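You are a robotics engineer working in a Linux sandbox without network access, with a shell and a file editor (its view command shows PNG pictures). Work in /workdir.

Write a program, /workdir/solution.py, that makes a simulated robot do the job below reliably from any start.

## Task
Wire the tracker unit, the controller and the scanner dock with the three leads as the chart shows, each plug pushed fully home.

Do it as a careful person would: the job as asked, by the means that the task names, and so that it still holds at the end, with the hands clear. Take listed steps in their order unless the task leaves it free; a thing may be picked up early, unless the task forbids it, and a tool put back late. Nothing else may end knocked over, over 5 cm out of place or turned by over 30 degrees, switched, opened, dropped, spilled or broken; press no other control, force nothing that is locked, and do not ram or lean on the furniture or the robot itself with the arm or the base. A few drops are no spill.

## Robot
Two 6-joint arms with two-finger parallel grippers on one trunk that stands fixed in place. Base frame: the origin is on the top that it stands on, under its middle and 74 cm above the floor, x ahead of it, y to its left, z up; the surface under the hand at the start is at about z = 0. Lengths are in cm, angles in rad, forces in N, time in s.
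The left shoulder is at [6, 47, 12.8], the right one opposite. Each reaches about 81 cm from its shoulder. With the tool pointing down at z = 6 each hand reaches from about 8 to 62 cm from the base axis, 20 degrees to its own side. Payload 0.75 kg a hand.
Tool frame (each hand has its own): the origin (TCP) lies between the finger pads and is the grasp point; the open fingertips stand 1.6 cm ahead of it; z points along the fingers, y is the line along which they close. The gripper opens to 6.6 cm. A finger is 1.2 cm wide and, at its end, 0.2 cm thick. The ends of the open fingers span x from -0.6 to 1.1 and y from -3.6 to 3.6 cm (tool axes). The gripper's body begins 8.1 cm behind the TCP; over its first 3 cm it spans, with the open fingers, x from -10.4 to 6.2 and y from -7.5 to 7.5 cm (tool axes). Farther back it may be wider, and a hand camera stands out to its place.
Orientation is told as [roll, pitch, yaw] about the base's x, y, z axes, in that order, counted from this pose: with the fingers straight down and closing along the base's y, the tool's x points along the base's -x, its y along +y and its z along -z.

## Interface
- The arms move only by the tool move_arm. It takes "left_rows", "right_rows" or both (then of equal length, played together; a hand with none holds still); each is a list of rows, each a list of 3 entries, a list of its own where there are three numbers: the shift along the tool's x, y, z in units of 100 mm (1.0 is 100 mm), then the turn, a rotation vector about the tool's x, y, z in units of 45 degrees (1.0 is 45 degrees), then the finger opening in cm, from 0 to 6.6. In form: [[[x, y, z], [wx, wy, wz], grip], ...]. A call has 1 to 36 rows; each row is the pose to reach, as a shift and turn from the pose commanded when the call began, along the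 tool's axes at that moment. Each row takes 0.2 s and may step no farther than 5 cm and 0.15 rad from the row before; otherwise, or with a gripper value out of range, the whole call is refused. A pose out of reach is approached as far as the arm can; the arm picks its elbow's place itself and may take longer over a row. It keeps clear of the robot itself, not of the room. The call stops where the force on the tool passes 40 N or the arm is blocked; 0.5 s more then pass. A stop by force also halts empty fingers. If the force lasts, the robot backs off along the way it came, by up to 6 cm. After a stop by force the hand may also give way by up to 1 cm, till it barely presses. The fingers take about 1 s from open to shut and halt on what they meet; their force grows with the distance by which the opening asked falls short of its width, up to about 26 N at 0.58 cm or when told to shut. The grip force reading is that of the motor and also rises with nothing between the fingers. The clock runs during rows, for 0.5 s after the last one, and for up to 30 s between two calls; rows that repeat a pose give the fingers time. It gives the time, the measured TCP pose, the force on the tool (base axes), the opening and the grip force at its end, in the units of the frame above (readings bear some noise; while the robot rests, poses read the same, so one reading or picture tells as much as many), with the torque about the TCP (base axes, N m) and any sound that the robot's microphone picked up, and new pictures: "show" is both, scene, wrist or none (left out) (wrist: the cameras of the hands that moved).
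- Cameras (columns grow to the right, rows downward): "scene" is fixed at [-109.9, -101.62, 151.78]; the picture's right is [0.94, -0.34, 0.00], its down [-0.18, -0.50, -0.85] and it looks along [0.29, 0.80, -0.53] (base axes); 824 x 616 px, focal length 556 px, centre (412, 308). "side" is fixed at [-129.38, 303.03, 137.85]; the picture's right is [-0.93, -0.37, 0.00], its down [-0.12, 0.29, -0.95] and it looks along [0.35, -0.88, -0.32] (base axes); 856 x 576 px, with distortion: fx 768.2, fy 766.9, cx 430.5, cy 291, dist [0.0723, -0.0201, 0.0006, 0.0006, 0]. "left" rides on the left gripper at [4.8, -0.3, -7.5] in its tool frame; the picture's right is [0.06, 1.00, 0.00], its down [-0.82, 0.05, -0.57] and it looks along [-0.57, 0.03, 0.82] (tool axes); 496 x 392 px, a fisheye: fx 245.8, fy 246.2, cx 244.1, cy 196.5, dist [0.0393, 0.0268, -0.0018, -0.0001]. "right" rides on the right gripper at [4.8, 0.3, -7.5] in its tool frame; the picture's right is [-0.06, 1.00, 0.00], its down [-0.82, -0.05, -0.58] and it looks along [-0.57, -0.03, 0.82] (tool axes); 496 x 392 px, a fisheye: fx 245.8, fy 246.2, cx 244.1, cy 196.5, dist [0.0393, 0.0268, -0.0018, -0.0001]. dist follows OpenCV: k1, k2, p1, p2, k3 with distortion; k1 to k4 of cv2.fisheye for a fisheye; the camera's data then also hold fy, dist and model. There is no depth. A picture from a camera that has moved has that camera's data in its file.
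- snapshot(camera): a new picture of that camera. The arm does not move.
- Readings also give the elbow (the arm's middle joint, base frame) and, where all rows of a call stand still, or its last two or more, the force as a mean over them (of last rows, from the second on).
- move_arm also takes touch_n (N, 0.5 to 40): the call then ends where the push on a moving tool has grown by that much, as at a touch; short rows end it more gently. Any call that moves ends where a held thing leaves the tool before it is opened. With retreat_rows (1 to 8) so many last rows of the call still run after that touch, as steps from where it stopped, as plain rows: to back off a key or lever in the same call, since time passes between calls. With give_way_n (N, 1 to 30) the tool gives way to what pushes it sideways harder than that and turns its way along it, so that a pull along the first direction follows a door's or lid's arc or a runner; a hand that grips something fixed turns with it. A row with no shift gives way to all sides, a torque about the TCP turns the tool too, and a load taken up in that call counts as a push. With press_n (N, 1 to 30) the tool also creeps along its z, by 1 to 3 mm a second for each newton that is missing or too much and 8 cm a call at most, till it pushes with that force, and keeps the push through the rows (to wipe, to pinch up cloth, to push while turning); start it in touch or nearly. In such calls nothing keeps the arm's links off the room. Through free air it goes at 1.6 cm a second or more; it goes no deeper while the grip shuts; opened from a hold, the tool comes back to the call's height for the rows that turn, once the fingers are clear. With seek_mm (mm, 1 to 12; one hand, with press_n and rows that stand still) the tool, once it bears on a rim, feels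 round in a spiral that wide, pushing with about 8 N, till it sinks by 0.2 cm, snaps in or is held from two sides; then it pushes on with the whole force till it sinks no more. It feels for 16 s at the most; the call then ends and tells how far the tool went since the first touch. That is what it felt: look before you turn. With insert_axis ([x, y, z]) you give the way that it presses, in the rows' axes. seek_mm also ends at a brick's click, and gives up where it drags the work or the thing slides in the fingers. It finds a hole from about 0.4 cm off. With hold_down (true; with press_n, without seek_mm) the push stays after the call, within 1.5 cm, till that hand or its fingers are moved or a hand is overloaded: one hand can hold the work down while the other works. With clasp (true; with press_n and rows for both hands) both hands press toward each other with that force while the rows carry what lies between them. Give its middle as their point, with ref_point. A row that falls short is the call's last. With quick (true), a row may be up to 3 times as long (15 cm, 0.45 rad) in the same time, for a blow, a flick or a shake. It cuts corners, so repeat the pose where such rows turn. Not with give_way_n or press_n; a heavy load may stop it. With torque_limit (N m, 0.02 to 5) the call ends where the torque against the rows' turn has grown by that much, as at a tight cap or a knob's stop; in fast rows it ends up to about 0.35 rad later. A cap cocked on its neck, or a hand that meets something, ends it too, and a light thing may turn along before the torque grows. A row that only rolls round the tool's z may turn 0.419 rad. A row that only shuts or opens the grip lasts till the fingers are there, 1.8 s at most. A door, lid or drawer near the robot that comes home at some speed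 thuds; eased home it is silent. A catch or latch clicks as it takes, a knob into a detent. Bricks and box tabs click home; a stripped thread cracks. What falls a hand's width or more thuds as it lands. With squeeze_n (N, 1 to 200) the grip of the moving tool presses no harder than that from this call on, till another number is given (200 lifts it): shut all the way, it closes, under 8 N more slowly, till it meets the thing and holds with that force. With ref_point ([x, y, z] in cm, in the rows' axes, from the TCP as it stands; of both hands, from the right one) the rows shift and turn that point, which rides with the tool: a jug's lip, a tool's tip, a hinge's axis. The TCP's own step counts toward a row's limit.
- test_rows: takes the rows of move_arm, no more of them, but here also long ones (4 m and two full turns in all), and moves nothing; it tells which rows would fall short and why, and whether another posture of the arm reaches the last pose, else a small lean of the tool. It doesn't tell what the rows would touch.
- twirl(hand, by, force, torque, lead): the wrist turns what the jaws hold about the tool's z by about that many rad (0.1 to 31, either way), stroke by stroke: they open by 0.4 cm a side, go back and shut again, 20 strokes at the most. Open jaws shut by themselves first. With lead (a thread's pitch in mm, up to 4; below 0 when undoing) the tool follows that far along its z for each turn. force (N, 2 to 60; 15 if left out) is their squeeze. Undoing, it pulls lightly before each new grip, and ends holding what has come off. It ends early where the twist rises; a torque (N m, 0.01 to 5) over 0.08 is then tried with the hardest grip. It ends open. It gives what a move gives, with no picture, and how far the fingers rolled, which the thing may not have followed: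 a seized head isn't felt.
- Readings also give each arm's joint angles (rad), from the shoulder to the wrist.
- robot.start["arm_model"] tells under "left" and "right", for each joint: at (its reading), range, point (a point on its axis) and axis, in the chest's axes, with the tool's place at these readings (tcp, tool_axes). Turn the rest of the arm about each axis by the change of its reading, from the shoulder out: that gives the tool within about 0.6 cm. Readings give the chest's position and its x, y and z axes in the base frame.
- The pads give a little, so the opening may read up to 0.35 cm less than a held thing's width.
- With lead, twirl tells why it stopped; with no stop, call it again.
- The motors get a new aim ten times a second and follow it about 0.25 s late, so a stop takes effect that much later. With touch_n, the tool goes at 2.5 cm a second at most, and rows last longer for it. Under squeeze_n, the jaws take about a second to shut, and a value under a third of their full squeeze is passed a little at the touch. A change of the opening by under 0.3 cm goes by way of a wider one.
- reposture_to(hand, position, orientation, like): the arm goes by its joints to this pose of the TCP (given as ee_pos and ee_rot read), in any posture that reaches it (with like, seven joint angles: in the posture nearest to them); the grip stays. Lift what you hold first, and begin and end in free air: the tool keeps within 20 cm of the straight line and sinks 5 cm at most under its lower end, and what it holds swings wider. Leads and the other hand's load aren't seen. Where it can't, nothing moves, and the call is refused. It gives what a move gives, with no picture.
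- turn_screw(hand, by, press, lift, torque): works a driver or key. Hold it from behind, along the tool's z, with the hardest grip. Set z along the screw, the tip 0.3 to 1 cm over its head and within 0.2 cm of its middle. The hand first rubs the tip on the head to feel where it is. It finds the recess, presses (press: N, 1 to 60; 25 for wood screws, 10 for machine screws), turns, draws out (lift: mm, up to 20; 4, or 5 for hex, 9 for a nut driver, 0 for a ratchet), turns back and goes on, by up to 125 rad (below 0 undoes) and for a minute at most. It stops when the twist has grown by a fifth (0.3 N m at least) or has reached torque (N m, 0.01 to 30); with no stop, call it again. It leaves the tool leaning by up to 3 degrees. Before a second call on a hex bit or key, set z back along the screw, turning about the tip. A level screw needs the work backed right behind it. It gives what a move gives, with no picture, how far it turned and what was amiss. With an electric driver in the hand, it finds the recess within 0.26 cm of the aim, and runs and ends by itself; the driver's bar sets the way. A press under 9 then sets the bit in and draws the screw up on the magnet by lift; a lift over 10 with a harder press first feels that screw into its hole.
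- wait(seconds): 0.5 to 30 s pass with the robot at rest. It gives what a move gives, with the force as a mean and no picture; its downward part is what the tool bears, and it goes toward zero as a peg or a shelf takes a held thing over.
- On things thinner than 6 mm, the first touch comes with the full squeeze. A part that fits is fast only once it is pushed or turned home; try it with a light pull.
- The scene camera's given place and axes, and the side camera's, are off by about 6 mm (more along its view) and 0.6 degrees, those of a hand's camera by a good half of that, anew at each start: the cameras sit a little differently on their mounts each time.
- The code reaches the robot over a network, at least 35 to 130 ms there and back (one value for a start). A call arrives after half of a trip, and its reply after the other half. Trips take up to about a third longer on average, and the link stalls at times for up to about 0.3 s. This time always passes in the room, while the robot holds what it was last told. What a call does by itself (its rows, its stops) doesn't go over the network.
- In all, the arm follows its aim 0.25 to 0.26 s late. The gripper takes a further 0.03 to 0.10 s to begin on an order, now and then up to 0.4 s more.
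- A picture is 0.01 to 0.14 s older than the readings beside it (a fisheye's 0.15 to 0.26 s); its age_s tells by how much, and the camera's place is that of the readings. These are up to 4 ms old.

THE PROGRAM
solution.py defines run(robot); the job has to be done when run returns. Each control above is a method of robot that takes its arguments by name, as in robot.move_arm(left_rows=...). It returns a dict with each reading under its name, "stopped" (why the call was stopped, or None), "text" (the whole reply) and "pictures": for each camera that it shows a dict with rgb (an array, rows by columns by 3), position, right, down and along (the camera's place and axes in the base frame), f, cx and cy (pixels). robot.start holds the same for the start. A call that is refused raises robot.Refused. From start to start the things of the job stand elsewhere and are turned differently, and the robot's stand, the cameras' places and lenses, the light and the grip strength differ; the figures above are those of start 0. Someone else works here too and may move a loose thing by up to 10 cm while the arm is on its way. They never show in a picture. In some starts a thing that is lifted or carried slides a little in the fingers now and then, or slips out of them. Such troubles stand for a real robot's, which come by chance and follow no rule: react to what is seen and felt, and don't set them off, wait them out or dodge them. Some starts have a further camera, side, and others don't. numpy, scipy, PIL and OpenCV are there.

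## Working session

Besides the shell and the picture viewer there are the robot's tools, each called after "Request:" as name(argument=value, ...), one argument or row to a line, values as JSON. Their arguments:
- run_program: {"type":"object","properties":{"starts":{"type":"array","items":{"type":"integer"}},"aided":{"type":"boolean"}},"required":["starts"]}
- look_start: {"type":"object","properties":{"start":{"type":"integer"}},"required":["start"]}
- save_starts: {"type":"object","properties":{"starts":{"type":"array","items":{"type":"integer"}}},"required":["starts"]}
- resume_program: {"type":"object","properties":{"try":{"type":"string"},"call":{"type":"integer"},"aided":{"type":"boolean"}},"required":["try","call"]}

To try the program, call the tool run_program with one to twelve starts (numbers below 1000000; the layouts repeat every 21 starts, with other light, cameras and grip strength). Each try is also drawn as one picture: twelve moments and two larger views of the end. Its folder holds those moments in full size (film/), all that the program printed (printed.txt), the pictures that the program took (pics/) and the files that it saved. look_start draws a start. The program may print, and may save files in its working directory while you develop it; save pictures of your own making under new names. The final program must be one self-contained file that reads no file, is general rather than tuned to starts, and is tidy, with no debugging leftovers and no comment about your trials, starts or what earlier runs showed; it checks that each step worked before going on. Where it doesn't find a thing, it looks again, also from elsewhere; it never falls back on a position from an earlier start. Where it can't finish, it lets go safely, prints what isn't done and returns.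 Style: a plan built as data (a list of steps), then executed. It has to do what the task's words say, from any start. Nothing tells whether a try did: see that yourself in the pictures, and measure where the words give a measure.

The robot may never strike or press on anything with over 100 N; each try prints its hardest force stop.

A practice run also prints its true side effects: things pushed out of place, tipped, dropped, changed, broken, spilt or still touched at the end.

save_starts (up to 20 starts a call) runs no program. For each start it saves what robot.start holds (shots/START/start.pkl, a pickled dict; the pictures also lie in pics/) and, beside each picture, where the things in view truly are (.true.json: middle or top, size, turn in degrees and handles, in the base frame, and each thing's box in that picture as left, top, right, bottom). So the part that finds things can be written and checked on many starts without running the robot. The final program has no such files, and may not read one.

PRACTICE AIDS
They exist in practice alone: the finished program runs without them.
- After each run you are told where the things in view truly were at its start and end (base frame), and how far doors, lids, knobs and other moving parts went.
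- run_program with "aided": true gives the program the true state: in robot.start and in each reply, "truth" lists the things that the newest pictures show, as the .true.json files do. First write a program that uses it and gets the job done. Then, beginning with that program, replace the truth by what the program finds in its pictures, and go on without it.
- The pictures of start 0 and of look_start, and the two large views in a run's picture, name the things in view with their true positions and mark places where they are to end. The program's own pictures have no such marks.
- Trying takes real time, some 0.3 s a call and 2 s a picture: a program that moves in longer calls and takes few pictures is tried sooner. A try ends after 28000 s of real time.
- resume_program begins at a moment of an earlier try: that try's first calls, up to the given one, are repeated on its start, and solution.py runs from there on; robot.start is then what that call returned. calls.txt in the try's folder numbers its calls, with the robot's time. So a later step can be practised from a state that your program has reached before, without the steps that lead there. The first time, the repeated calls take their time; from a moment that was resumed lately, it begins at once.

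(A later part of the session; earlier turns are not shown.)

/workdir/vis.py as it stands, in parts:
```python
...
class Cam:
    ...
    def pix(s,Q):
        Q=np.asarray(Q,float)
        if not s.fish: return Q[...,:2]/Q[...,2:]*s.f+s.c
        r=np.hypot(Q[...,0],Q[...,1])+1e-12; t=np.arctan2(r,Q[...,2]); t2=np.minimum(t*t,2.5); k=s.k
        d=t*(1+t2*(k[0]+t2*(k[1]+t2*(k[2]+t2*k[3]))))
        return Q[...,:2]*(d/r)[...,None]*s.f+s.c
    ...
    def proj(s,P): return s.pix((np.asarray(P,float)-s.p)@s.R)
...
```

View /tmp/a.png

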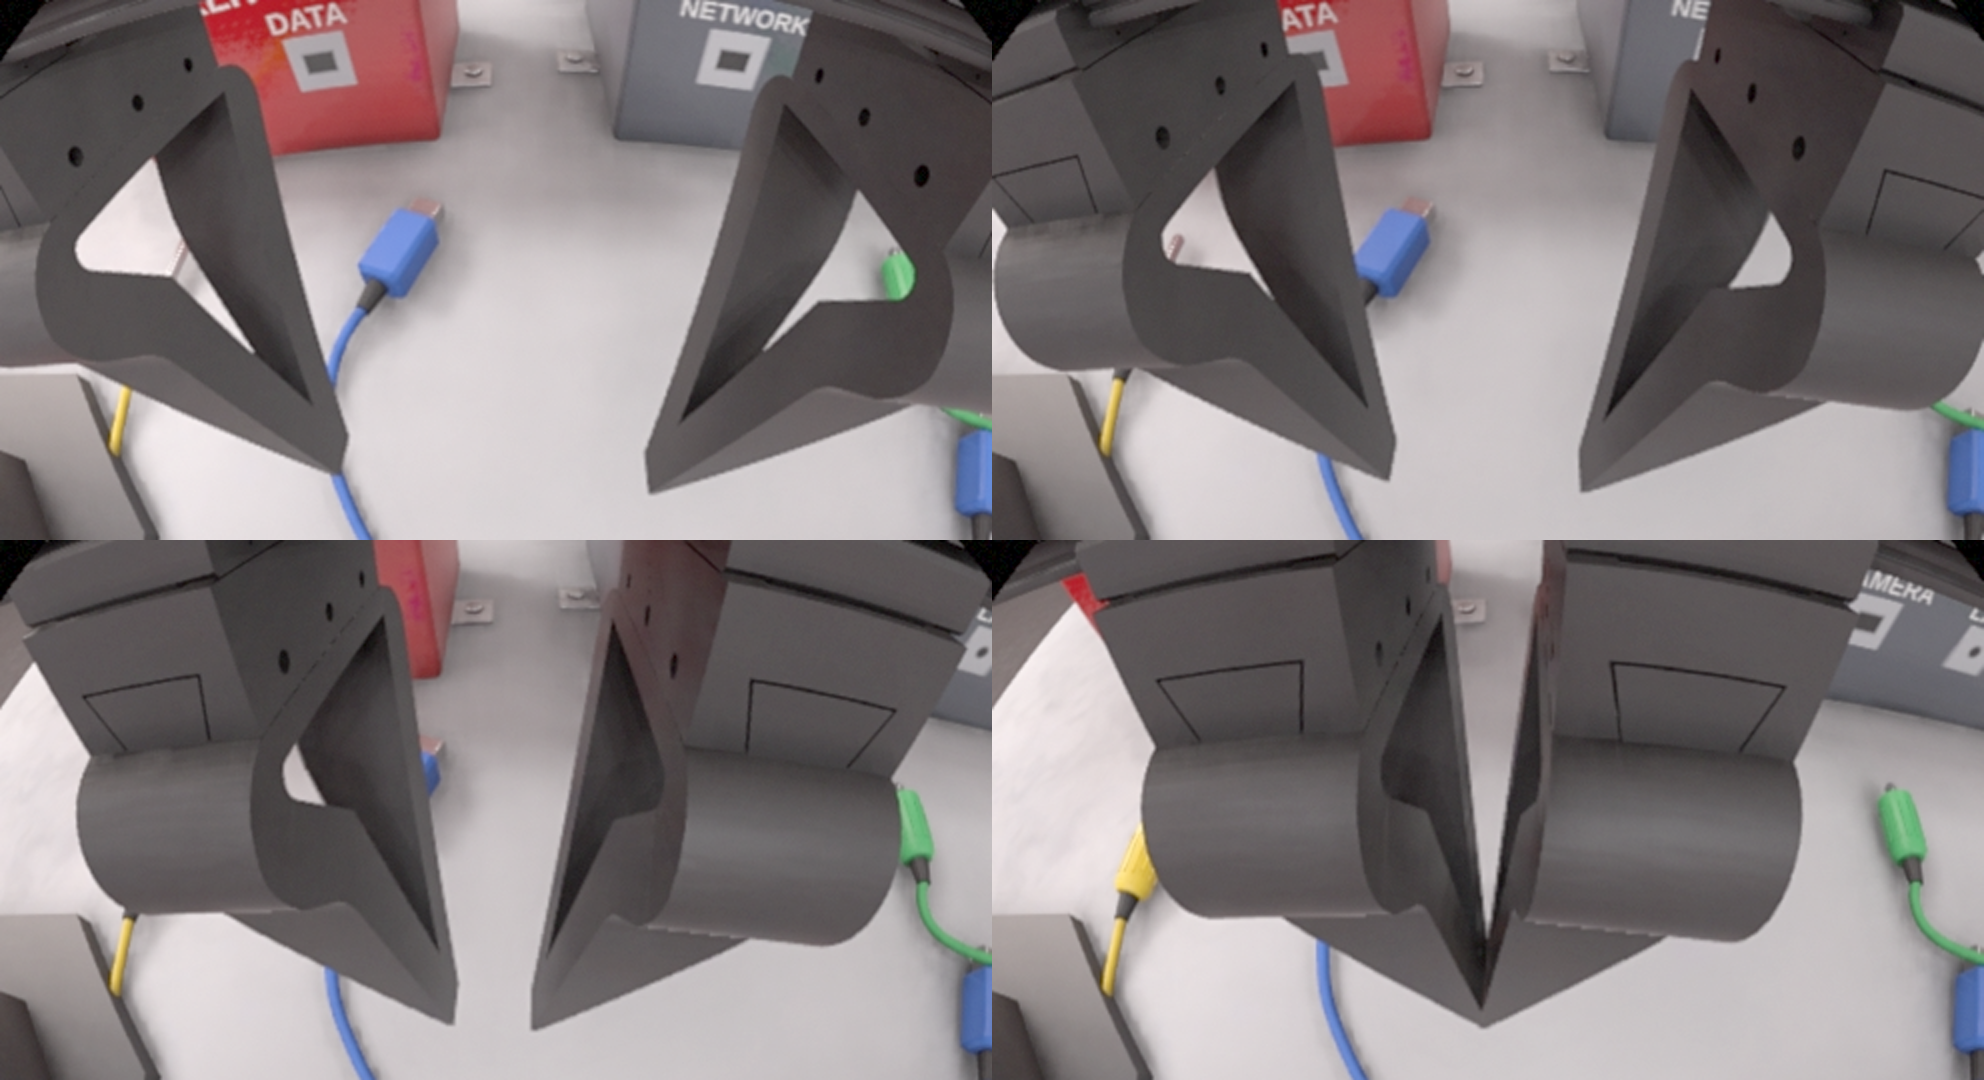

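```bash
cd /workdir; cat > t5.py <<'E'
import pickle
from vis import *
from scipy.optimize import least_squares
np.set_printoptions(precision=3,suppress=True,linewidth=200)
R0=np.diag([-1.,1,-1])
def rpy(r,p,y): return Rot.from_euler('xyz',[r,p,y]).as_matrix()@R0
st,log=pickle.load(open('runs/004_start1/log.pkl','rb'))
L=[r for h,t,c,r in log if t=='fing']
for r in L:
    h=list(r['pictures'])[0]; c=Cam(r['pictures'][h]); R=rpy(*r[h+'_ee_rot']); p=np.array(r[h+'_ee_pos'])
    print(h,r[h+'_finger_gap'],R.T@(c.p-p),Rot.from_matrix(R.T@c.R).as_rotvec())
r=L[0]; h='left'; c=Cam(r['pictures'][h]); R=rpy(*r[h+'_ee_rot']); p=np.array(r[h+'_ee_pos']); c.p=R.T@(c.p-p); c.R=R.T@c.R
gaps=[r['left_finger_gap'] for r in L[:4]]
D={'A':[(341,474),(650,493),(1391,481),(1581,491),(455,1024),(532,1030),(1483,1028),(1483,1028)],
'B':[(348,436),(644,453),(1396,441),(1579,452),(458,985),(531,988),None,None],
'C':[(257,90),(754,100),(1319,72),(1675,78),(398,603),(603,605),(1450,598),(1534,600)],
'D':[None,None,(1065,368),(1905,408),(135,911),(830,945),(1205,916),(1730,941)],
'E':[None,None,(995,275),None,(77,810),(901,840),(1142,810),(1801,815)],
'F':[None,None,(1005,230),None,(92,755),(893,778),(1157,748),(1793,762)],
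'G':[None,None,None,None,(24,634),(966,640),(1097,611),(1849,607)],
'H':[(75,362),(915,405),(1130,367),(1820,402),(222,912),(750,940),(1283,917),(1667,936)],
'I':[(222,66),(789,76),(1290,55),(1700,60),(380,588),(620,588),None,None],
'J':[(160,355),(830,387),(1240,358),(1718,382),(337,902),(612,915),(1421,903),(1515,915)],
}
dy=0
for k,v in D.items():
    def res(x):
        o=[]
        for i,q in enumerate(v):
            if q is None: continue
            uv=np.array([495,391])-((np.array(q)%[992,540]+.5)/2-.5); s=1 if i%2==0 else -1
            o.append(c.proj([x[0],s*(x[1]+gaps[i//2]/2)+(x[3] if k=='A' else dy),x[2]])-uv)
        return np.concatenate(o)
    s=least_squares(res,[0,0,0,0.]); print(k,s.x,np.abs(s.fun).max())
    if k=='A': dy=s.x[3]
E
python3 t5.py
```

```text
left 6.6 [ 4.766 -0.388 -7.365] [-0.491 -0.46   1.458]
left 4.01 [ 4.772 -0.352 -7.344] [-0.491 -0.461  1.458]
left 1.6 [ 4.771 -0.337 -7.36 ] [-0.49  -0.461  1.458]
left 0.01 [ 4.771 -0.337 -7.36 ] [-0.49  -0.46   1.458]
right 6.6 [ 4.774  0.191 -7.406] [-0.47  -0.498  1.574]
right 4.01 [ 4.753  0.185 -7.424] [-0.469 -0.497  1.573]
right 1.57 [ 4.786  0.217 -7.432] [-0.47  -0.497  1.572]
right 0.0 [ 4.791  0.216 -7.431] [-0.469 -0.496  1.573]
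A [ 0.662 -0.004  2.02   0.078] 0.8504115391075118
B [-0.224 -0.03   1.889  0.   ] 1.1179719878943217
C [-2.652  0.641 -4.972  0.   ] 4.731123309425016
D [ 2.502  2.361 -4.14   0.   ] 5.421140777519611
E [ 2.332  2.442 -5.344  0.   ] 4.549770752168683
F [ 1.917  2.432 -5.572  0.   ] 2.9977391319417848
G [ 2.008  2.29  -6.75   0.   ] 3.469560725267911
H [ 1.921  2.041 -3.372  0.   ] 4.746465684872277
I [-2.16   0.809 -5.436  0.   ] 1.7974357977971636
J [ 1.859  0.516 -3.556  0.   ] 4.316423290634475
```

```bash
cd /workdir; cat > t6.py <<'E'
import pickle
from vis import *
from scipy.optimize import least_squares
np.set_printoptions(precision=3,suppress=True,linewidth=200)
R0=np.diag([-1.,1,-1])
def rpy(r,p,y): return Rot.from_euler('xyz',[r,p,y]).as_matrix()@R0
st,log=pickle.load(open('runs/004_start1/log.pkl','rb'))
items=[(('f',h),h,r) for h,t,c,r in log if t=='fing']
for s in range(20):
    r=pickle.load(open(f'shots/{s}/start.pkl','rb')); items+=[((s,h),h,r) for h in('left','right')]
keys=list(dict.fromkeys(k for k,_,_ in items)); cams=[]
for k,h,r in items:
    c=Cam(r['pictures'][h]); R=rpy(*r[h+'_ee_rot']); p=np.array(r[h+'_ee_pos']); c.p=R.T@(c.p-p); c.R=R.T@c.R; c.gap=r[h+'_finger_gap']; c.g=cv2.GaussianBlur(c.rgb.max(2).astype(np.float32),(0,0),.5); cams.append(c)
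def search(g,uv,n,L):
    o=np.arange(-L-1,L+1.01,0.5); t=np.stack([-n[:,1],n[:,0]],1); pr=0
    for k in (-1,0,1):
        Q=uv[:,None]+n[:,None]*o[None,:,None]+k*t[:,None]; pr=pr+map_coordinates(g,[Q[...,1],Q[...,0]],order=1,mode='nearest')/3
    d=pr[:,:-2]-pr[:,2:]; oo=o[1:-1]; j=np.clip(np.argmax(d*np.exp(-(oo/L)**2/2),1),1,len(oo)-2); r=np.arange(len(j))
    a,b,c=d[r,j-1],d[r,j],d[r,j+1]
    return oo[j]+0.5*np.clip(0.5*(a-c)/np.minimum(a-2*b+c,-1e-6),-1,1),b
F0=np.array([[.6,0,1.6],[-.29,0,1.47],[-2.7,.64,-5.4],[1.86,2.04,-3.8]]); F=F0.copy(); X=np.zeros((len(keys),6))
def pts(F,gap,e=0):
    A,B,C,H=F; P=np.r_[[H+(A-H)*(t+e) for t in np.linspace(.3,.96,14)],[A+(B-A)*(t+e) for t in (.25,.5,.75)],[B+(C-B)*(t+e) for t in np.linspace(.03,.75,14)]]+[0,gap/2,0]
    return np.r_[P,P*[1,-1,1]]
def pr(c,x,P): return c.pix((P-c.p-x[:3])@(Rot.from_rotvec(x[3:]).as_matrix()@c.R))
for L in (12,8,5,3,2,2):
    obs=[]
    for (k,h,r),c in zip(items,cams):
        x=X[keys.index(k)]; uv=pr(c,x,pts(F,c.gap)); t=pr(c,x,pts(F,c.gap,.01))-uv; t/=np.linalg.norm(t,axis=1)[:,None]; n=np.stack([-t[:,1],t[:,0]],1); n[31:]*=-1
        if np.dot(n[5],[0,1])<0: n=-n
        off,sg=search(c.g,uv,n,L); ok=sg>(8 if c.gap>1 else 1e9); obs.append((ok,uv+n*off[:,None],n))
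    def res(z):
        Fz=z[:12].reshape(4,3); Xz=z[12:].reshape(-1,6)
        return np.concatenate([np.sum((pr(c,Xz[keys.index(k)],pts(Fz,c.gap))-m)*n,1)[ok]/.3 for (k,h,r),c,(ok,m,n) in zip(items,cams,obs)]+[(Xz/[.2,.2,.2,.005,.005,.005]).ravel(),(Fz-F0).ravel()/.5])
    z=np.r_[F.ravel(),X.ravel()]; no=sum(o[0].sum() for o in obs)
    for _ in range(3):
        r=res(z); A=np.zeros((len(r),len(z)))
        rows=np.concatenate([np.full(o[0].sum(),keys.index(k)) for (k,_,_),o in zip(items,obs)]+[np.repeat(np.arange(len(keys)),6),np.full(12,0)])
        for j in range(12): d=np.zeros(len(z)); d[j]=1e-5; A[:,j]=(res(z+d)-r)/1e-5
        for j in range(6): d=np.zeros(len(z)); d[12+j::6]=1e-5; A[np.arange(len(r)),12+6*rows+j]=(res(z+d)-r)/1e-5
        w=np.ones(len(r)); w[:no]=1/np.sqrt(1+(r[:no]/(L/2))**2); z=z-np.linalg.lstsq(A*w[:,None],r*w,rcond=None)[0]
    F=z[:12].reshape(4,3); X=z[12:].reshape(-1,6); print(L,np.median(abs(r[:no]))*.3)
print(F)
for k,x in list(zip(keys,X))[:16]:
    i=[kk for kk,_,_ in items].index(k); print(k,cams[i].p,x[:3],cams[i].p+x[:3],np.degrees(x[3:]),obs[i][0].sum())
print(X.std(0),X.mean(0))
E
python3 t6.py
```

```text
12 0.5479439392751178
8 0.17789233306023
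5 0.12148848281174951
3 0.1001708192628521
2 0.09670915335779759
2 0.0904605315843609
[[ 0.82   0.042  1.736]
 [-0.145 -0.019  1.583]
 [-2.861  0.749 -5.89 ]
 [ 1.917  2.582 -3.879]]
('f', 'left') [ 4.766 -0.388 -7.365] [ 0.15  -0.187 -0.451] [ 4.916 -0.575 -7.816] [-0.267  0.125 -0.122] 62
('f', 'right') [ 4.774  0.191 -7.406] [-0.096  0.055  0.12 ] [ 4.677  0.246 -7.286] [0.036 0.337 0.372] 62
(0, 'left') [ 4.808 -0.326 -7.398] [ 0.127  0.276 -0.337] [ 4.935 -0.05  -7.735] [-0.333 -0.079 -0.186] 61
(0, 'right') [ 4.787  0.231 -7.44 ] [-0.266  0.055  0.785] [ 4.52   0.286 -6.654] [0.072 0.016 0.435] 50
(1, 'left') [ 4.757 -0.366 -7.35 ] [ 0.154 -0.133 -0.453] [ 4.911 -0.5   -7.804] [ 0.043  0.151 -0.071] 59
(1, 'right') [ 4.813  0.182 -7.428] [-0.131  0.056  0.129] [ 4.682  0.238 -7.299] [-0.066  0.231  0.418] 48
(2, 'left') [ 4.841 -0.325 -7.369] [-0.128  0.006 -0.131] [ 4.713 -0.319 -7.5  ] [ 0.005 -0.058 -0.149] 58
(2, 'right') [ 4.88   0.248 -7.438] [-0.175 -0.07  -0.339] [ 4.705  0.177 -7.778] [-0.061 -0.167  0.467] 59
(3, 'left') [ 4.787 -0.315 -7.399] [-0.13  -0.009 -0.042] [ 4.658 -0.324 -7.442] [-0.155  0.24  -0.362] 60
(3, 'right') [ 4.744  0.289 -7.434] [-0.038  0.164 -0.244] [ 4.706  0.453 -7.678] [-0.049  0.122 -0.019] 41
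(4, 'left') [ 4.781 -0.335 -7.38 ] [ 0.23   0.264 -0.569] [ 5.012 -0.071 -7.949] [-0.259  0.224 -0.334] 61
(4, 'right') [ 4.757  0.216 -7.438] [ 0.16   0.062 -0.348] [ 4.917  0.278 -7.786] [ 0.142 -0.148  0.014] 54
(5, 'left') [ 4.832 -0.219 -7.348] [ 0.1   -0.087  0.107] [ 4.932 -0.306 -7.241] [ 0.099  0.016 -0.236] 60
(5, 'right') [ 4.848  0.371 -7.456] [-0.073 -0.34   0.496] [ 4.774  0.031 -6.96 ] [ 0.122  0.124 -0.018] 46
(6, 'left') [ 4.838 -0.256 -7.387] [-0.085 -0.104 -0.453] [ 4.753 -0.359 -7.841] [0.166 0.247 0.047] 60
(6, 'right') [ 4.821  0.327 -7.431] [ 0.184 -0.09  -0.323] [ 5.005  0.237 -7.754] [ 0.069 -0.256  0.343] 60
[0.244 0.194 0.473 0.004 0.003 0.004] [-0.001  0.033  0.001 -0.001  0.    -0.001]
```

```bash
cd /workdir; mkdir -p src; cat > src/a_base.py <<'E'
import cv2
import numpy as np
from scipy.ndimage import map_coordinates
from scipy.spatial.transform import Rotation

# Lengths are in cm and angles in rad. Poses are 4 x 4 matrices. Units, sockets and plugs have
# their x along the way of insertion and their z up.

UNITS = {  # width, depth, spacing of the sockets, sockets from left to right with their kind
    "tracker unit": (16.0, 12.0, 7.5, (("SYNC", "jack"), ("DATA", "usb"))),
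    "controller": (30.0, 15.0, 7.0, (("NETWORK", "usb"), ("CAMERA", "usb"),
                                     ("LAMP", "barrel"), ("SENSOR", "barrel"))),
    "scanner dock": (16.0, 12.0, 7.5, (("POWER", "barrel"), ("TRIGGER", "jack"))),
}
UNIT_HEIGHT = 10.0
SOCKET_HEIGHT = 4.8
BEZEL = 2.62
HOLES = {"jack": (0.353, 0.353), "barrel": (0.308, 0.308), "usb": (0.657, 0.458)}  # half sizes

# The outline of a shut finger in the tool's axes, as the hand camera sees it.
TIP_REAR, TIP_FRONT = np.array([0.82, 0.04, 1.64]), np.array([-0.145, -0.02, 1.48])
ROOT_FRONT, ROOT_REAR = np.array([-2.86, 0.75, -5.99]), np.array([1.92, 2.58, -3.98])
FINGER_OUTLINE = np.array([
    ROOT_REAR, TIP_REAR, TIP_FRONT, ROOT_FRONT, [-2.4, 0.8, -9.0], [1.95, 2.45, -8.5],
    [1.95, 2.35, -7.15], [1.86, 2.45, -6.0], [2.27, 2.47, -5.75], [2.44, 2.42, -4.55],
    [2.42, 2.0, -4.35]])
WIDE_OPEN = 6.6
PLAY = np.array([0.0055, 0.009, 0.0075, 0.002, 0.0025, 0.0035])  # dead band of each joint
FINGERS_DOWN = np.diag([-1.0, 1.0, -1.0])


class Trouble(Exception):
    """A step has not worked."""


# ---------------------------------------------------------------------------------- geometry

def pose(position=(0, 0, 0), rotation=None):
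    T = np.eye(4)
    T[:3, 3] = position
    if rotation is not None:
        T[:3, :3] = rotation
    return T


def euler(roll, pitch, yaw):
    return Rotation.from_euler("xyz", [roll, pitch, yaw]).as_matrix()


def tool_pose(position, roll=0.0, pitch=0.0, yaw=0.0):
    return pose(position, euler(roll, pitch, yaw) @ FINGERS_DOWN)


def flat_pose(x, y, yaw, z=0.0):
    return pose((x, y, z), euler(0, 0, yaw))


def inverse(T):
    return pose(-T[:3, :3].T @ T[:3, 3], T[:3, :3].T)


def place(T, points):
    return np.asarray(points, float) @ T[:3, :3].T + T[:3, 3]


def nudged(T, twist):
    """T shifted by twist[:3] and turned about its own origin by twist[3:], in the outer axes."""
    twist = np.asarray(twist, float)
    return pose(T[:3, 3] + twist[:3], cv2.Rodrigues(twist[3:])[0] @ T[:3, :3])


def shifted(T, shift):
    return pose(T[:3, 3] + shift, T[:3, :3])


def twist_between(A, B):
    turn = Rotation.from_matrix(B[:3, :3] @ A[:3, :3].T).as_rotvec()
    return np.r_[B[:3, 3] - A[:3, 3], turn]


def heading(T):
    return np.arctan2(T[1, 0], T[0, 0])


def wrapped(angle):
    return (angle + np.pi) % (2 * np.pi) - np.pi


def unit_vectors(v):
    return v / (np.linalg.norm(v, axis=-1, keepdims=True) + 1e-12)


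def robust_fit(residuals, x, prior, scale, rounds=3):
    """Gauss-Newton with a Cauchy loss on residuals(x) and a plain square loss on prior(x)."""
    x = np.array(x, float)

    def stacked(v):
        return np.r_[residuals(v), prior(v)]

    for _ in range(rounds):
        r = stacked(x)
        J = np.stack([(stacked(x + step) - r) / 1e-5 for step in 1e-5 * np.eye(len(x))], 1)
        weight = 1 / np.sqrt(1 + (r / scale) ** 2)
        weight[len(r) - len(prior(x)):] = 1
        x -= np.linalg.lstsq(J * weight[:, None], r * weight, rcond=None)[0]
    return x


# ---------------------------------------------------------------------------------- pictures

class View:
    """A fisheye picture of a hand camera, with the pose of the tool when it was taken."""

    def __init__(self, picture, read, gap):
        self.rgb = np.ascontiguousarray(picture["rgb"])
        self.smooth = cv2.GaussianBlur(self.rgb.astype(np.float32), (0, 0), 0.5)
        self.focal = np.array([picture["f"], picture["fy"]], float)
        self.centre = np.array([picture["cx"], picture["cy"]], float)
        self.dist = np.array(picture["dist"], float)
        axes = np.array([picture["right"], picture["down"], picture["along"]], float).T
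        camera = pose(picture["position"], Rotation.from_matrix(axes).as_matrix())
        self.mount = inverse(read) @ camera
        self.read, self.tool, self.gap = read, read, gap
        self.hidden = None

    @property
    def camera(self):
        return self.tool @ self.mount

    def _stretch(self, angle):
        a, k = np.minimum(angle ** 2, 2.5), self.dist
        return 1 + a * (k[0] + a * (k[1] + a * (k[2] + a * k[3])))

    def project(self, points, camera=None):
        camera = self.camera if camera is None else camera
        q = (np.asarray(points, float) - camera[:3, 3]) @ camera[:3, :3]
        r = np.hypot(q[..., 0], q[..., 1]) + 1e-12
        angle = np.arctan2(r, q[..., 2])
        return q[..., :2] * (angle * self._stretch(angle) / r)[..., None] * self.focal + self.centre

    def rays(self, pixels):
        m = (np.asarray(pixels, float) - self.centre) / self.focal
        angle = r = np.linalg.norm(m, axis=-1) + 1e-12
        for _ in range(12):
            angle = r / self._stretch(angle)
        local = np.concatenate([m * (np.sin(angle) / r)[..., None], np.cos(angle)[..., None]], -1)
        return local @ self.camera[:3, :3].T

    def at_height(self, pixels, z):
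        rays, origin = self.rays(pixels), self.camera[:3, 3]
        return origin + rays * ((z - origin[2]) / np.minimum(rays[..., 2], -0.02))[..., None]

    def mask_fingers(self):
        """Marks the pixels that show the fingers or lie outside the lens' circle."""
        mask = np.zeros(self.rgb.shape[:2], np.uint8)
        steps = np.linspace(0, 1, 8, endpoint=False)[:, None, None]
        outline = FINGER_OUTLINE + steps * (np.roll(FINGER_OUTLINE, -1, 0) - FINGER_OUTLINE)
        outline = outline.transpose(1, 0, 2).reshape(-1, 3) + [0, self.gap / 2, 0]
        for side in (1, -1):
            pixels = self.project(outline * [1, side, 1], self.mount)
            cv2.fillPoly(mask, [np.round(pixels).astype(np.int32)], 1)
        rows, columns = np.indices(mask.shape)
        mask[np.hypot(columns - self.centre[0], rows - self.centre[1]) > 280] = 1
        self.hidden = cv2.dilate(mask, np.ones((7, 7), np.uint8)) > 0

    def shows(self, pixels, hidden=None):
        hidden = self.hidden if hidden is None else hidden
        limit = np.array(hidden.shape[::-1]) - 1
        spot = np.clip(np.round(pixels), 0, limit).astype(int)
        inside = np.all((pixels > 3) & (pixels < limit - 3), -1)
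        return inside & ~hidden[spot[..., 1], spot[..., 0]]


def sample(image, pixels):
    return map_coordinates(image, [pixels[..., 1], pixels[..., 0]], order=1, mode="nearest")


def trace_edges(image, pixels, normals, reach):
    """The places near the pixels where the image falls fastest along the normals, and how fast."""
    offsets = np.arange(-reach - 1, reach + 1.01, 0.5)
    line = pixels[:, None] + normals[:, None] * offsets[:, None]
    sideways = (normals[:, ::-1] * [1, -1])[:, None]
    profile = sum(sample(image, line + k * sideways) for k in (-1, 0, 1)) / 3
    fall, offsets = profile[:, :-2] - profile[:, 2:], offsets[1:-1]
    best = np.clip(np.argmax(fall * np.exp(-0.5 * (offsets / reach) ** 2), 1), 1, len(offsets) - 2)
    before, peak, after = (fall[np.arange(len(best)), best + k] for k in (-1, 0, 1))
    fine = np.clip(0.5 * (before - after) / np.minimum(before - 2 * peak + after, -1e-6), -1, 1)
    return pixels + normals * (offsets[best] + 0.5 * fine)[:, None], peak


def image_normals(view, points, tangents, outward, camera=None):
    """The pixels of points on edges, and the edges' normals in the picture, turned outward."""
    pixels = view.project(points, camera)
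    along = unit_vectors(view.project(points + 0.01 * tangents, camera) - pixels)
    normals = along[:, ::-1] * [1, -1]
    away = view.project(points + 0.01 * outward, camera) - pixels
    return pixels, normals * np.where(np.sum(normals * away, 1) < 0, -1, 1)[:, None]


def calibrate_mount(views):
    """The camera's true pose on its hand, from the outline of the fingers."""
    parts = ((ROOT_REAR, TIP_REAR, np.linspace(0.3, 0.96, 14), (0, 1, 0)),
             (TIP_REAR, TIP_FRONT, (0.25, 0.5, 0.75), (0, -1, 0)),
             (TIP_FRONT, ROOT_FRONT, np.linspace(0.03, 0.75, 14), (0, -1, 0)))
    edge = np.array([(a + (b - a) * t, b - a, out) for a, b, ts, out in parts for t in ts])
    edge[:, 0, 1] += views[0].gap / 2
    points, tangents, outward = np.r_[edge, edge * [1, -1, 1]].transpose(1, 0, 2)
    view, x = views[0], np.zeros(6)
    darkness = -np.mean([v.smooth.max(2) for v in views], 0)
    for reach in (16, 10, 6, 3, 2):
        pixels, normals = image_normals(view, points, tangents, outward, nudged(view.mount, x))
        found, strength = trace_edges(darkness, pixels, normals, reach)

        def residuals(v):
            off = view.project(points, nudged(view.mount, v)) - found
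            return np.sum(off * normals, 1)[strength > 4] / 0.3

        x = robust_fit(residuals, x, lambda v: v / [0.3, 0.3, 0.5, 0.004, 0.004, 0.004], reach / 2)
    return nudged(view.mount, x)


# ------------------------------------------------------------------------------------- units

def socket_offsets(unit):
    _, _, spacing, sockets = UNITS[unit]
    return spacing * ((len(sockets) - 1) / 2 - np.arange(len(sockets)))


def face_edges(unit):
    """Points on the edges of a unit's face: y, z, the way to the darker side, and a weight."""
    width, _, _, sockets = UNITS[unit]
    rows = [(y, 0.08, 0, 1, 0.5) for y in np.linspace(-0.46, 0.46, int(1.5 * width)) * width]

    def rectangle(y, a, b, steps, way):
        for t in steps:
            for s in (1, -1):
                rows.append((y + s * a, SOCKET_HEIGHT + t * b, s * way, 0, 1))
                rows.append((y + t * a, SOCKET_HEIGHT + s * b, 0, s * way, 1))

    for y, (_, kind) in zip(socket_offsets(unit), sockets):
        rectangle(y, BEZEL / 2, BEZEL / 2, np.linspace(-0.8, 0.8, 7), 1)
        a, b = HOLES[kind]
        if kind == "usb":
            rectangle(y, a, b, (-0.5, 0, 0.5), -1)
        else:
            rows += [(y + a * np.cos(t), SOCKET_HEIGHT + b * np.sin(t), -np.cos(t), -np.sin(t), 1)
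                     for t in np.arange(8) * np.pi / 4]
    return np.array(rows, float)


FACE_EDGES = {unit: face_edges(unit) for unit in UNITS}


def find_bezels(view):
    """The light squares with a dark hole: (pixel, size in px, whether the hole is round)."""
    gray = view.smooth.min(2)
    groups = []
    for level in range(30, 240, 7):
        contours, tree = cv2.findContours((gray > level).astype(np.uint8), cv2.RETR_CCOMP,
                                          cv2.CHAIN_APPROX_NONE)
        for i, contour in enumerate(contours):
            area = cv2.contourArea(contour)
            if tree[0, i, 3] >= 0 or tree[0, i, 2] < 0 or not 80 < area < 9000:
                continue
            hole = max((contours[j] for j in np.flatnonzero(tree[0, :, 3] == i)), key=cv2.contourArea)
            share = cv2.contourArea(hole) / area
            hull = cv2.convexHull(contour)
            quad = cv2.approxPolyDP(hull, 0.05 * cv2.arcLength(hull, True), True)
            middle = hole[:, 0].mean(0)
            if (0.02 < share < 0.4 and area > 0.92 * cv2.contourArea(hull) and len(quad) == 4
                    and cv2.contourArea(quad) > 0.82 * area
                    and np.linalg.norm(middle - quad[:, 0].mean(0)) < 0.12 * np.sqrt(area)):
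                group = next((g for g in groups if np.linalg.norm(g[0][0] - middle) < 4), None)
                if group is None:
                    groups.append(group := [])
                group.append((middle, np.sqrt(area), share < 0.185))
    return [group[len(group) // 2] for group in groups if len(group) > 1]


class Bench:
    """Where the three units stand, and where a hand truly is among them."""

    def __init__(self):
        self.units = {}

    def socket(self, name):
        for unit, (_, _, _, sockets) in UNITS.items():
            for y, (label, _) in zip(socket_offsets(unit), sockets):
                if label == name:
                    return self.units[unit] @ pose((0, y, SOCKET_HEIGHT))

    def _guess_unit(self, unit, marks):
        """The pose of a unit that puts its sockets on the most bezels of the right look."""
        offsets = socket_offsets(unit)
        rounds = np.array([kind != "usb" for _, kind in UNITS[unit][3]])
        spots, is_round = np.array([m[0] for m in marks]), np.array([m[1] for m in marks])
        best = (0, None)
        for spot in spots:
            for y in offsets:
                for yaw in np.linspace(-0.4, 0.4, 17):
                    T = flat_pose(*spot[:2], yaw) @ pose((0, -y, 0))
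                    sockets = place(T, [(0, o, SOCKET_HEIGHT) for o in offsets])
                    near = np.exp(-0.5 * (np.linalg.norm(sockets[:, None] - spots, axis=2) / 1.5) ** 2)
                    votes = np.sum(near * np.where(rounds[:, None] == is_round, 1, 0.4), 1)
                    score = np.sum(np.log1p(3 * votes)) - 3 * yaw ** 2
                    if score > best[0] and np.sum(near.max(1) > 0.4) >= max(2, len(offsets) - 1):
                        best = (score, T)
        return best[1]

    def survey(self, views_by_hand):
        """Finds the units, and the true tool pose of each view, from all the views together."""
        views = [v for group in views_by_hand for v in group]
        bezels = [(i, b) for i, view in enumerate(views) for b in find_bezels(view)]
        marks = {unit: [] for unit in UNITS}
        for i, (pixel, size, is_round) in bezels:
            view = views[i]
            spot = view.at_height(pixel, SOCKET_HEIGHT)
            below = view.project(spot + [[0, y, z] for y in (-1, 0, 1) for z in (-2.2, -2.8)])
            red, green, _ = (np.median(sample(view.smooth[..., c], below)) for c in range(3))
            light = np.median(sample(view.smooth[..., 1], view.project(
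                spot + [[0, y, z] for y in (-0.95, 0.95) for z in (-0.5, 0, 0.5)])))
            if green < 0.8 * light and spot[0] < 45:
                unit = ("tracker unit" if red > 1.8 * green + 10 else
                        "controller" if green > 0.33 * light else "scanner dock")
                marks[unit].append((spot, is_round, i, pixel))
        guesses = {unit: self._guess_unit(unit, marks[unit]) if marks[unit] else None for unit in UNITS}
        missing = [unit for unit in UNITS if guesses[unit] is None]
        if missing:
            raise Trouble("not found: " + ", ".join(missing))

        def unpack(x):
            self.units = {unit: flat_pose(*x[3 * k:3 * k + 3]) for k, unit in enumerate(UNITS)}
            for view, error in zip(views, x[9:].reshape(-1, 6)):
                view.tool = nudged(view.read, error)

        def prior(x):
            errors, rows, first = x[9:].reshape(-1, 6), [], 0
            for group in views_by_hand:
                own = errors[first:first + len(group)]
                rows += [own / ([0.8] * 3 + [0.1] * 3), np.diff(own, axis=0) / ([0.3] * 3 + [0.015] * 3)]
                first += len(group)
            return np.concatenate(rows).ravel()

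        x = np.r_[[v for T in guesses.values() for v in (*T[:2, 3], heading(T))], np.zeros(6 * len(views))]
        for limit, scale in ((3.3, 8), (2.5, 3), (1.5, 1)):
            unpack(x)
            pairs = []
            for unit in UNITS:
                for _, _, i, pixel in marks[unit]:
                    spot = place(inverse(self.units[unit]), views[i].at_height(pixel, SOCKET_HEIGHT))
                    y = min(socket_offsets(unit), key=lambda o: abs(o - spot[1]))
                    if abs(y - spot[1]) < limit and abs(spot[0]) < 1.5 * limit:
                        pairs.append((unit, (0, y, SOCKET_HEIGHT), views[i], pixel))

            def misses(v):
                unpack(v)
                return np.ravel([w.project(place(self.units[u], p)) - px for u, p, w, px in pairs])

            x = robust_fit(misses, x, prior, scale)
        for reach in (4, 3, 2):
            unpack(x)
            edges = [self._match_edges(view, reach) for view in views]

            def misfits(v):
                unpack(v)
                return np.concatenate([self._misfit(w, e) for w, e in zip(views, edges)])

            x = robust_fit(misfits, x, prior, reach / 2)
        unpack(x)
        for k, unit in enumerate(UNITS):
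            good = sum(np.sum((np.abs(self._misfit(w, e)) < 2) & (e[0] == k)) for w, e in zip(views, edges))
            if good < 0.9 * len(FACE_EDGES[unit]):
                raise Trouble(f"the {unit} is not seen clearly")

    def _face_points(self):
        return np.concatenate([place(self.units[unit], np.insert(FACE_EDGES[unit][:, :2], 0, 0, 1))
                               for unit in UNITS])

    def _visible_edges(self, view, hidden=None):
        table = np.concatenate(list(FACE_EDGES.values()))
        owner = np.concatenate([[k] * len(FACE_EDGES[unit]) for k, unit in enumerate(UNITS)])
        turn = np.array([self.units[unit][:3, :3] for unit in UNITS])[owner]
        darker = np.einsum("nij,nj->ni", turn[:, :, 1:], table[:, 2:4])
        points = self._face_points()
        pixels, normals = image_normals(view, points, np.cross(darker, turn[:, :, 0]), darker)
        sight = points - view.camera[:3, 3]
        distance = np.linalg.norm(sight, axis=1)
        facing = np.sum(sight * turn[:, :, 0], 1) / distance
        keep = np.flatnonzero(view.shows(pixels, hidden) & (facing > 0.3) & (distance < 90 * facing))
        return owner[keep], keep, pixels[keep], normals[keep], table[keep, 4]

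    def _match_edges(self, view, reach, hidden=None):
        owner, index, pixels, normals, weight = self._visible_edges(view, hidden)
        found, strength = trace_edges(view.smooth.min(2), pixels, normals, reach)
        return [column[strength > 5] for column in (owner, index, found, normals, weight)]

    def _misfit(self, view, edges):
        _, index, found, normals, weight = edges
        return np.sum((view.project(self._face_points()[index]) - found) * normals, 1) * weight / 0.25

    def locate(self, view, spread, hidden=None):
        """Corrects view.tool by the units in the picture; returns how many edge points agree."""
        guess, x = view.tool, np.zeros(6)
        _, _, pixels, normals, weight = self._visible_edges(view, hidden)
        if len(pixels) < 15:
            return 0
        gray = view.smooth.min(2)
        shifts = np.stack(np.meshgrid(*[np.arange(-14, 15.0)] * 2), -1).reshape(-1, 1, 2)
        fall = sample(gray, pixels + shifts - 1.5 * normals) - sample(gray, pixels + shifts + 1.5 * normals)
        score = np.clip(fall, -25, 25) @ weight * np.exp(-np.sum(shifts[:, 0] ** 2, 1) / 1500)
        goal, points = pixels + shifts[np.argmax(score)], self._face_points()[self._visible_edges(view, hidden)[1]]

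        def misses(v):
            view.tool = nudged(guess, v)
            return np.ravel(view.project(points) - goal) / 5

        x = robust_fit(misses, x, lambda v: v / spread, 10)
        for reach in (5, 3, 2, 2):
            view.tool = nudged(guess, x)
            edges = self._match_edges(view, reach, hidden)

            def misfits(v):
                view.tool = nudged(guess, v)
                return self._misfit(view, edges)

            x = robust_fit(misfits, x, lambda v: v / spread, reach / 2)
        good = int(np.sum(np.abs(misfits(x)) < 2.5))
        if good < max(15, 0.4 * len(pixels)) or np.abs(x / spread).max() > 5:
            view.tool = guess
            return 0
        return good


E
cat > src/c_hand.py <<'E'
# ------------------------------------------------------------------------------------- hands

class Hand:
    """One arm. Poses given to it are true poses: it allows for the error of its readings and
    for the dead band of its joints."""

    def __init__(self, robot, name, bench):
        self.robot, self.name, self.bench = robot, name, bench
        self.side = 1 if name == "left" else -1
        self.model = robot.start["arm_model"][name]
        self.chest = np.array(robot.start["chest position"], float)
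        self.mount = None
        self.errors = []  # (pose as read, twist from there to the true pose)
        self._take(robot.start)
        self.commanded, self.grip = self.read, WIDE_OPEN
        self.sag = np.zeros(6)  # the middle of each joint's dead band
        self.heard = ""

    def _take(self, reply):
        self.reply = reply
        self.read = tool_pose(reply[self.name + "_ee_pos"], *reply[self.name + "_ee_rot"])
        self.joints = np.delete(reply[self.name + "_joint angles"], 2)
        self.gap = reply[self.name + "_finger_gap"]
        self.force = np.array(reply[self.name + "_ft_force"], float)

    def kinematics(self, joints):
        """The tool's pose and the Jacobian at these joint angles."""
        model, T, axes, points = self.model, pose(self.chest), [], []
        for j, angle in zip((0, 1, 3, 4, 5, 6), joints):
            axis, point = unit_vectors(np.array(model["axis"][j])), np.array(model["point"][j])
            axes.append(T[:3, :3] @ axis)
            points.append(place(T, point))
            turn = cv2.Rodrigues(axis * (angle - model["at"][j]))[0]
            T = T @ pose(point - turn @ point, turn)
        T = T @ pose(model["tcp"], Rotation.from_matrix(np.transpose(model["tool_axes"])).as_matrix())
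        return T, np.r_[np.cross(axes, T[:3, 3] - np.array(points)).T, np.transpose(axes)]

    def joints_for(self, T, joints):
        for _ in range(4):
            now, J = self.kinematics(joints)
            joints = joints + np.clip(np.linalg.lstsq(J, twist_between(now, T), rcond=1e-4)[0], -0.3, 0.3)
        return joints

    def error_at(self, T):
        if not self.errors:
            return np.zeros(6)
        apart = [np.linalg.norm(twist_between(read, T) * [1, 1, 1, 20, 20, 20]) for read, _ in self.errors]
        weight = 0.7 ** np.arange(len(apart))[::-1].clip(0, 6) / (np.array(apart) + 1.5) ** 4
        return np.average([error for _, error in self.errors], 0, weight)

    @property
    def tool(self):
        return nudged(self.read, self.error_at(self.read))

    def _rows(self, poses, grip):
        back = self.commanded[:3, :3].T
        twists = [twist_between(self.commanded, T) for T in poses]
        return [[(back @ t[:3] / 10).tolist(), (back @ t[3:] / (np.pi / 4)).tolist(), float(grip)]
                for t in twists]

    def play(self, poses, grip=None, **options):
        """Runs commanded poses, one to a row. Returns why the arm stopped early, or None."""
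        self.grip = self.grip if grip is None else grip
        reply = self.robot.move_arm(**{self.name + "_rows": self._rows(poses, self.grip)}, **options)
        self._take(reply)
        self.commanded = poses[-1]
        if reply["stopped"] or "press_n" in options:
            self.commanded, self.sag = self.read, np.zeros(6)
        return reply["stopped"]

    def lead(self):
        """How far each joint's command lies ahead of the joint."""
        J = self.kinematics(self.joints)[1]
        return np.linalg.lstsq(J, twist_between(self.read, self.commanded), rcond=1e-4)[0]

    def route(self, goals, speed):
        """Poses, as they would read, along straight lines through the true poses given."""
        poses = [self.read]
        for goal in goals:
            start, goal = poses[-1], nudged(goal, -self.error_at(goal))
            twist = twist_between(start, goal)
            count = int(max(np.linalg.norm(twist[:3]) / speed, np.linalg.norm(twist[3:]) / 0.1)) + 1
            poses += [nudged(start, twist * k / count) for k in range(1, count + 1)]
        return poses[1:]

    def move(self, *goals, grip=None, speed=2.5, **options):
        poses, joints, commands = self.route(goals, speed), self.joints, []
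        lean = np.clip((self.lead() - self.sag) / PLAY, -1, 1)
        for T in poses:
            before, joints = joints, self.joints_for(T, joints)
            step = joints - before
            lean = np.where(np.abs(step) > 0.0008, np.sign(step), lean)
            commands.append(nudged(T, self.kinematics(joints)[1] @ (self.sag + lean * PLAY)))
        commands += commands[-1:] * 2
        start = self.joints
        while commands:
            part, commands = commands[:36], commands[36:]
            stopped = self.play(part, grip, **options)
            if stopped:
                raise Trouble(f"the {self.name} hand was stopped: {stopped}")
        lead = self.lead()
        moved = (np.abs(self.joints - start) > 0.003) & (np.abs(step) > 0.0008)
        self.sag = np.where(moved, lead - lean * PLAY, np.clip(self.sag, lead - PLAY, lead + PLAY))
        self.sag = np.clip(self.sag, -0.04, 0.04)

    def settle(self, goal, tolerance=0.1, tries=3, **options):
        """Moves to the goal and corrects until the readings agree with it."""
        for _ in range(tries):
            self.move(goal, **options)
            if np.linalg.norm(twist_between(self.tool, goal)[:3]) < tolerance:
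                break

    def set_grip(self, grip):
        self.play([self.commanded] * 3, grip)

    def snap(self):
        reply = self.robot.snapshot(camera=self.name)
        view = View(reply["pictures"][self.name], self.read, self.gap)
        if self.mount is not None:
            view.mount, view.tool = self.mount, self.tool
            view.mask_fingers()
        return view

    def learn(self, view):
        self.errors.append((view.read, twist_between(view.read, view.tool)))


E
cat > src/dbg.py <<'E'

import pickle, time
np.set_printoptions(precision=2, suppress=True, linewidth=200)
class Logged:
    def __init__(s, robot):
        s.r=robot; s.start=robot.start; s.Refused=robot.Refused; s.log=[]
    def __getattr__(s, n):
        f=getattr(s.r,n)
        def g(**k):
            try: r=f(**k)
            except s.r.Refused as e:
                print('REFUSED',n,e); s.log.append((n,k,str(e))); raise
            s.log.append((n,k,r))
            if n=='move_arm':
                for l in r['text'].split('\n'):
                    if 'sound' in l or 'heard' in l or 'click' in l: print('   SOUND',l)
                if r['stopped']: print('   STOPPED',r['stopped'])
            return r
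        return g
    def save(s): pickle.dump((s.start,s.log),open('log.pkl','wb'))
def show(T): return np.r_[T[:3,3],np.degrees(Rotation.from_matrix(T[:3,:3]).as_euler('xyz'))]
def showt(T): return np.r_[T[:3,3],np.degrees(Rotation.from_matrix(T[:3,:3]@FINGERS_DOWN).as_euler('xyz'))]
def deg(t): return np.r_[t[:3],np.degrees(t[3:])]
E
cat > src/exp1.py <<'E'
def run(robot):
    robot=Logged(robot)
    try: exp(robot)
    finally: robot.save()
def exp(robot):
    bench=Bench(); H={n:Hand(robot,n,bench) for n in ('left','right')}
    H['right'].move(tool_pose((22,-35,25)))
    G=[]
    for h in H.values():
        vs=[]
        for y in (36,20,4):
            h.move(tool_pose((20,y*h.side,16),0,-0.5)); vs.append(h.snap())
        h.move(tool_pose((22,35*h.side,25)))
        h.mount=calibrate_mount(vs); print(show(h.mount))
        for v in vs: v.mount=h.mount; v.mask_fingers()
        G.append(vs)
    t=time.time(); bench.survey(G); print('survey',time.time()-t)
    for u,T in bench.units.items(): print(u,show(T))
    for h,vs in zip(H.values(),G):
        for v in vs: h.learn(v); print(deg(h.errors[-1][1]))
    def look(h):
        v=h.snap(); n=bench.locate(v,np.array([.3]*3+[.015]*3))
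        if n: h.learn(v)
        print('look',len(robot.log),n,showt(v.tool),deg(h.errors[-1][1]),h.gap,h.force); return v
    for hn,name,near,sock,L in (('left','yellow plug',(19.5,39.4),'SYNC',3.0),('left','blue plug',(21,29),'DATA',1.3),('right','green plug',(17,-15),'POWER',1.0)):
        h=H[hn]; t=min([t for t in robot.start['truth'] if t['name']==name],key=lambda t:np.hypot(*(np.array(t['centre'][:2])-near)))
        P=flat_pose(*t['centre'][:2],np.radians(t['yaw']+90),0.8)@pose((t['size'][2]/2-L,0,0))
        K=tool_pose((0,0,0),0,-0.3); K=shifted(K,np.array([-1.9,0,0.12])-place(K,(0.3,0,0.95)))
        g=P@K
        h.move(shifted(g,[0,0,12]),grip=6.6); h.move(shifted(g,[0,0,4])); look(h)
        h.settle(shifted(g,[0,0,2]),grip=4); look(h)
        h.settle(g,speed=1); print('goal',showt(g)); look(h)
        h.set_grip(0); look(h)
        h.move(shifted(g,[0,0,4]),speed=1); look(h)
        S=bench.socket(sock)
        for d in (2,0.6):
            g2=S@pose((-L-d,0,0))@K; h.settle(g2); print('goal',showt(g2)); look(h)
        h.move(shifted(g,[0,0,4]),speed=1); h.move(shifted(g,[0,0,0.2]),speed=1); h.set_grip(4); h.move(shifted(g,[0,0,12]))
E
cat src/a_base.py src/c_hand.py src/dbg.py src/exp1.py > solution.py; python3 -c "import solution"
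```

```text
(no output)
```

Request:
run_program(
  starts=[1],
  aided=true,
)

```text
start 1: the program crashed; ended at 65 s after 42 calls; force stops 0; side effects: none; picture: runs/005_start1/film.png
truly, at the start (base frame, cm): blue lead middle [8.7, 20.9, 0.3]; blue plug middle [21.1, 28.8, 0.8], turned -112.0 degrees; blue plug middle [12.1, 6.6, 0.8], turned -112.0 degrees; green lead middle [10.3, -3.4, 0.9]; green plug middle [20.0, 7.9, 0.8], turned -98.0 degrees; green plug middle [16.7, -14.9, 0.8], turned -98.0 degrees; yellow lead middle [1.5, 3.4, 0.3]; yellow plug middle [19.5, 39.4, 0.8], turned -94.0 degrees; yellow plug middle [14.6, -34.5, 0.8], turned -94.0 degrees; wiring chart middle [55.5, 0.5, 13.3], turned -91.0 degrees; lead carton middle [59.0, -37.0, 3.5], turned -96.0 degrees
truly, at the end (base frame, cm): blue lead middle [8.7, 20.9, 0.3]; blue plug middle [21.1, 28.8, 0.8], turned -112.0 degrees; blue plug middle [12.1, 6.6, 0.8], turned -112.0 degrees; green lead middle [10.3, -3.4, 0.9]; green plug middle [20.0, 7.9, 0.8], turned -98.0 degrees; green plug middle [16.7, -14.9, 0.8], turned -98.0 degrees; yellow lead middle [1.5, 3.4, 0.3]; yellow plug middle [19.5, 39.4, 0.8], turned -94.0 degrees; yellow plug middle [14.6, -34.5, 0.8], turned -94.0 degrees; lead carton middle [59.0, -37.0, 3.5], turned -96.0 degrees
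 [28.23  4.36  0.    0.    0.    0.42]
scanner dock [ 28.45 -26.85   0.     0.     0.     0.38]
[ 0.4   0.33 -0.35  2.77  0.94  0.02]
[ 0.74  0.34 -0.09  2.71  0.05 -0.12]
[ 0.84  0.34  0.04  2.68  0.26 -0.07]
[-0.55 -0.23 -0.42  1.61  1.35  0.91]
[-0.72 -0.39 -0.46  1.33  1.72  0.6 ]
[-0.7  -0.4  -0.45  1.3   1.65  0.86]
look 18 85 [ 17.89  39.16   7.76  -0.19 -16.33  -4.56] [-0.01  0.19 -0.57  2.31  1.22 -0.9 ] 6.6 [-0.9  0.1  1.8]
look 22 53 [ 18.3   40.     7.63   1.36 -16.25  -2.2 ] [ 0.04  0.15 -0.5   2.39  1.63 -0.67] 4.01 [-1.2 -1.5  1.6]
goal [ 18.21  39.49   1.92   0.   -17.19  -4.  ]
look 26 51 [ 18.1   39.99   7.4    1.91 -16.71  -3.37] [-0.    0.15 -0.62  2.36  1.   -0.64] 4.01 [ 0.8 -0.7  0.4]
look 28 38 [ 18.02  39.88   7.43   1.87 -16.62  -3.24] [-0.06  0.03 -0.54  2.5   1.25 -0.47] 0.0 [ 1.2 -0.6  0.5]
look 30 64 [ 18.48  40.12  11.04   2.57 -15.85  -2.66] [-0.08  0.11 -0.49  2.36  1.77 -0.59] 0.0 [ 0.3 -0.5  0.2]
goal [ 21.09  39.32   5.92   0.   -17.19   0.36]
look 34 66 [ 21.1   39.5   11.28   1.6  -14.68   2.15] [-0.07  0.03 -0.39  2.41  2.51 -0.62] 0.0 [ 0.5 -0.5  2.2]
goal [ 22.49  39.32   5.92   0.   -17.19   0.36]
look 38 72 [ 22.29  39.49  11.3    1.51 -14.71   1.23] [-0.1  -0.02 -0.5   2.25  2.67 -0.67] 0.0 [ 2.2 -0.3  2.5]
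REFUSED move_arm row 1 steps farther than a row can; nothing moved
Traceback (most recent call last):
  File "solution.py", line 586, in run
    try: exp(robot)
         ~~~^^^^^^^
  File "solution.py", line 621, in exp
    h.move(shifted(g,[0,0,4]),speed=1); h.move(shifted(g,[0,0,0.2]),speed=1); h.set_grip(4); h.move(shifted(g,[0,0,12]))
                                                                                             ~~~~~~^^^^^^^^^^^^^^^^^^^^^
  File "solution.py", line 531, in move
    stopped = self.play(part, grip, **options)
  File "solution.py", line 497, in play
    reply = self.robot.move_arm(**{self.name + "_rows": self._rows(poses, self.grip)}, **options)
  File "solution.py", line 570, in g
    try: r=f(**k)
           ~^^^^^
Refused: row 1 steps farther than a row can; nothing moved
```

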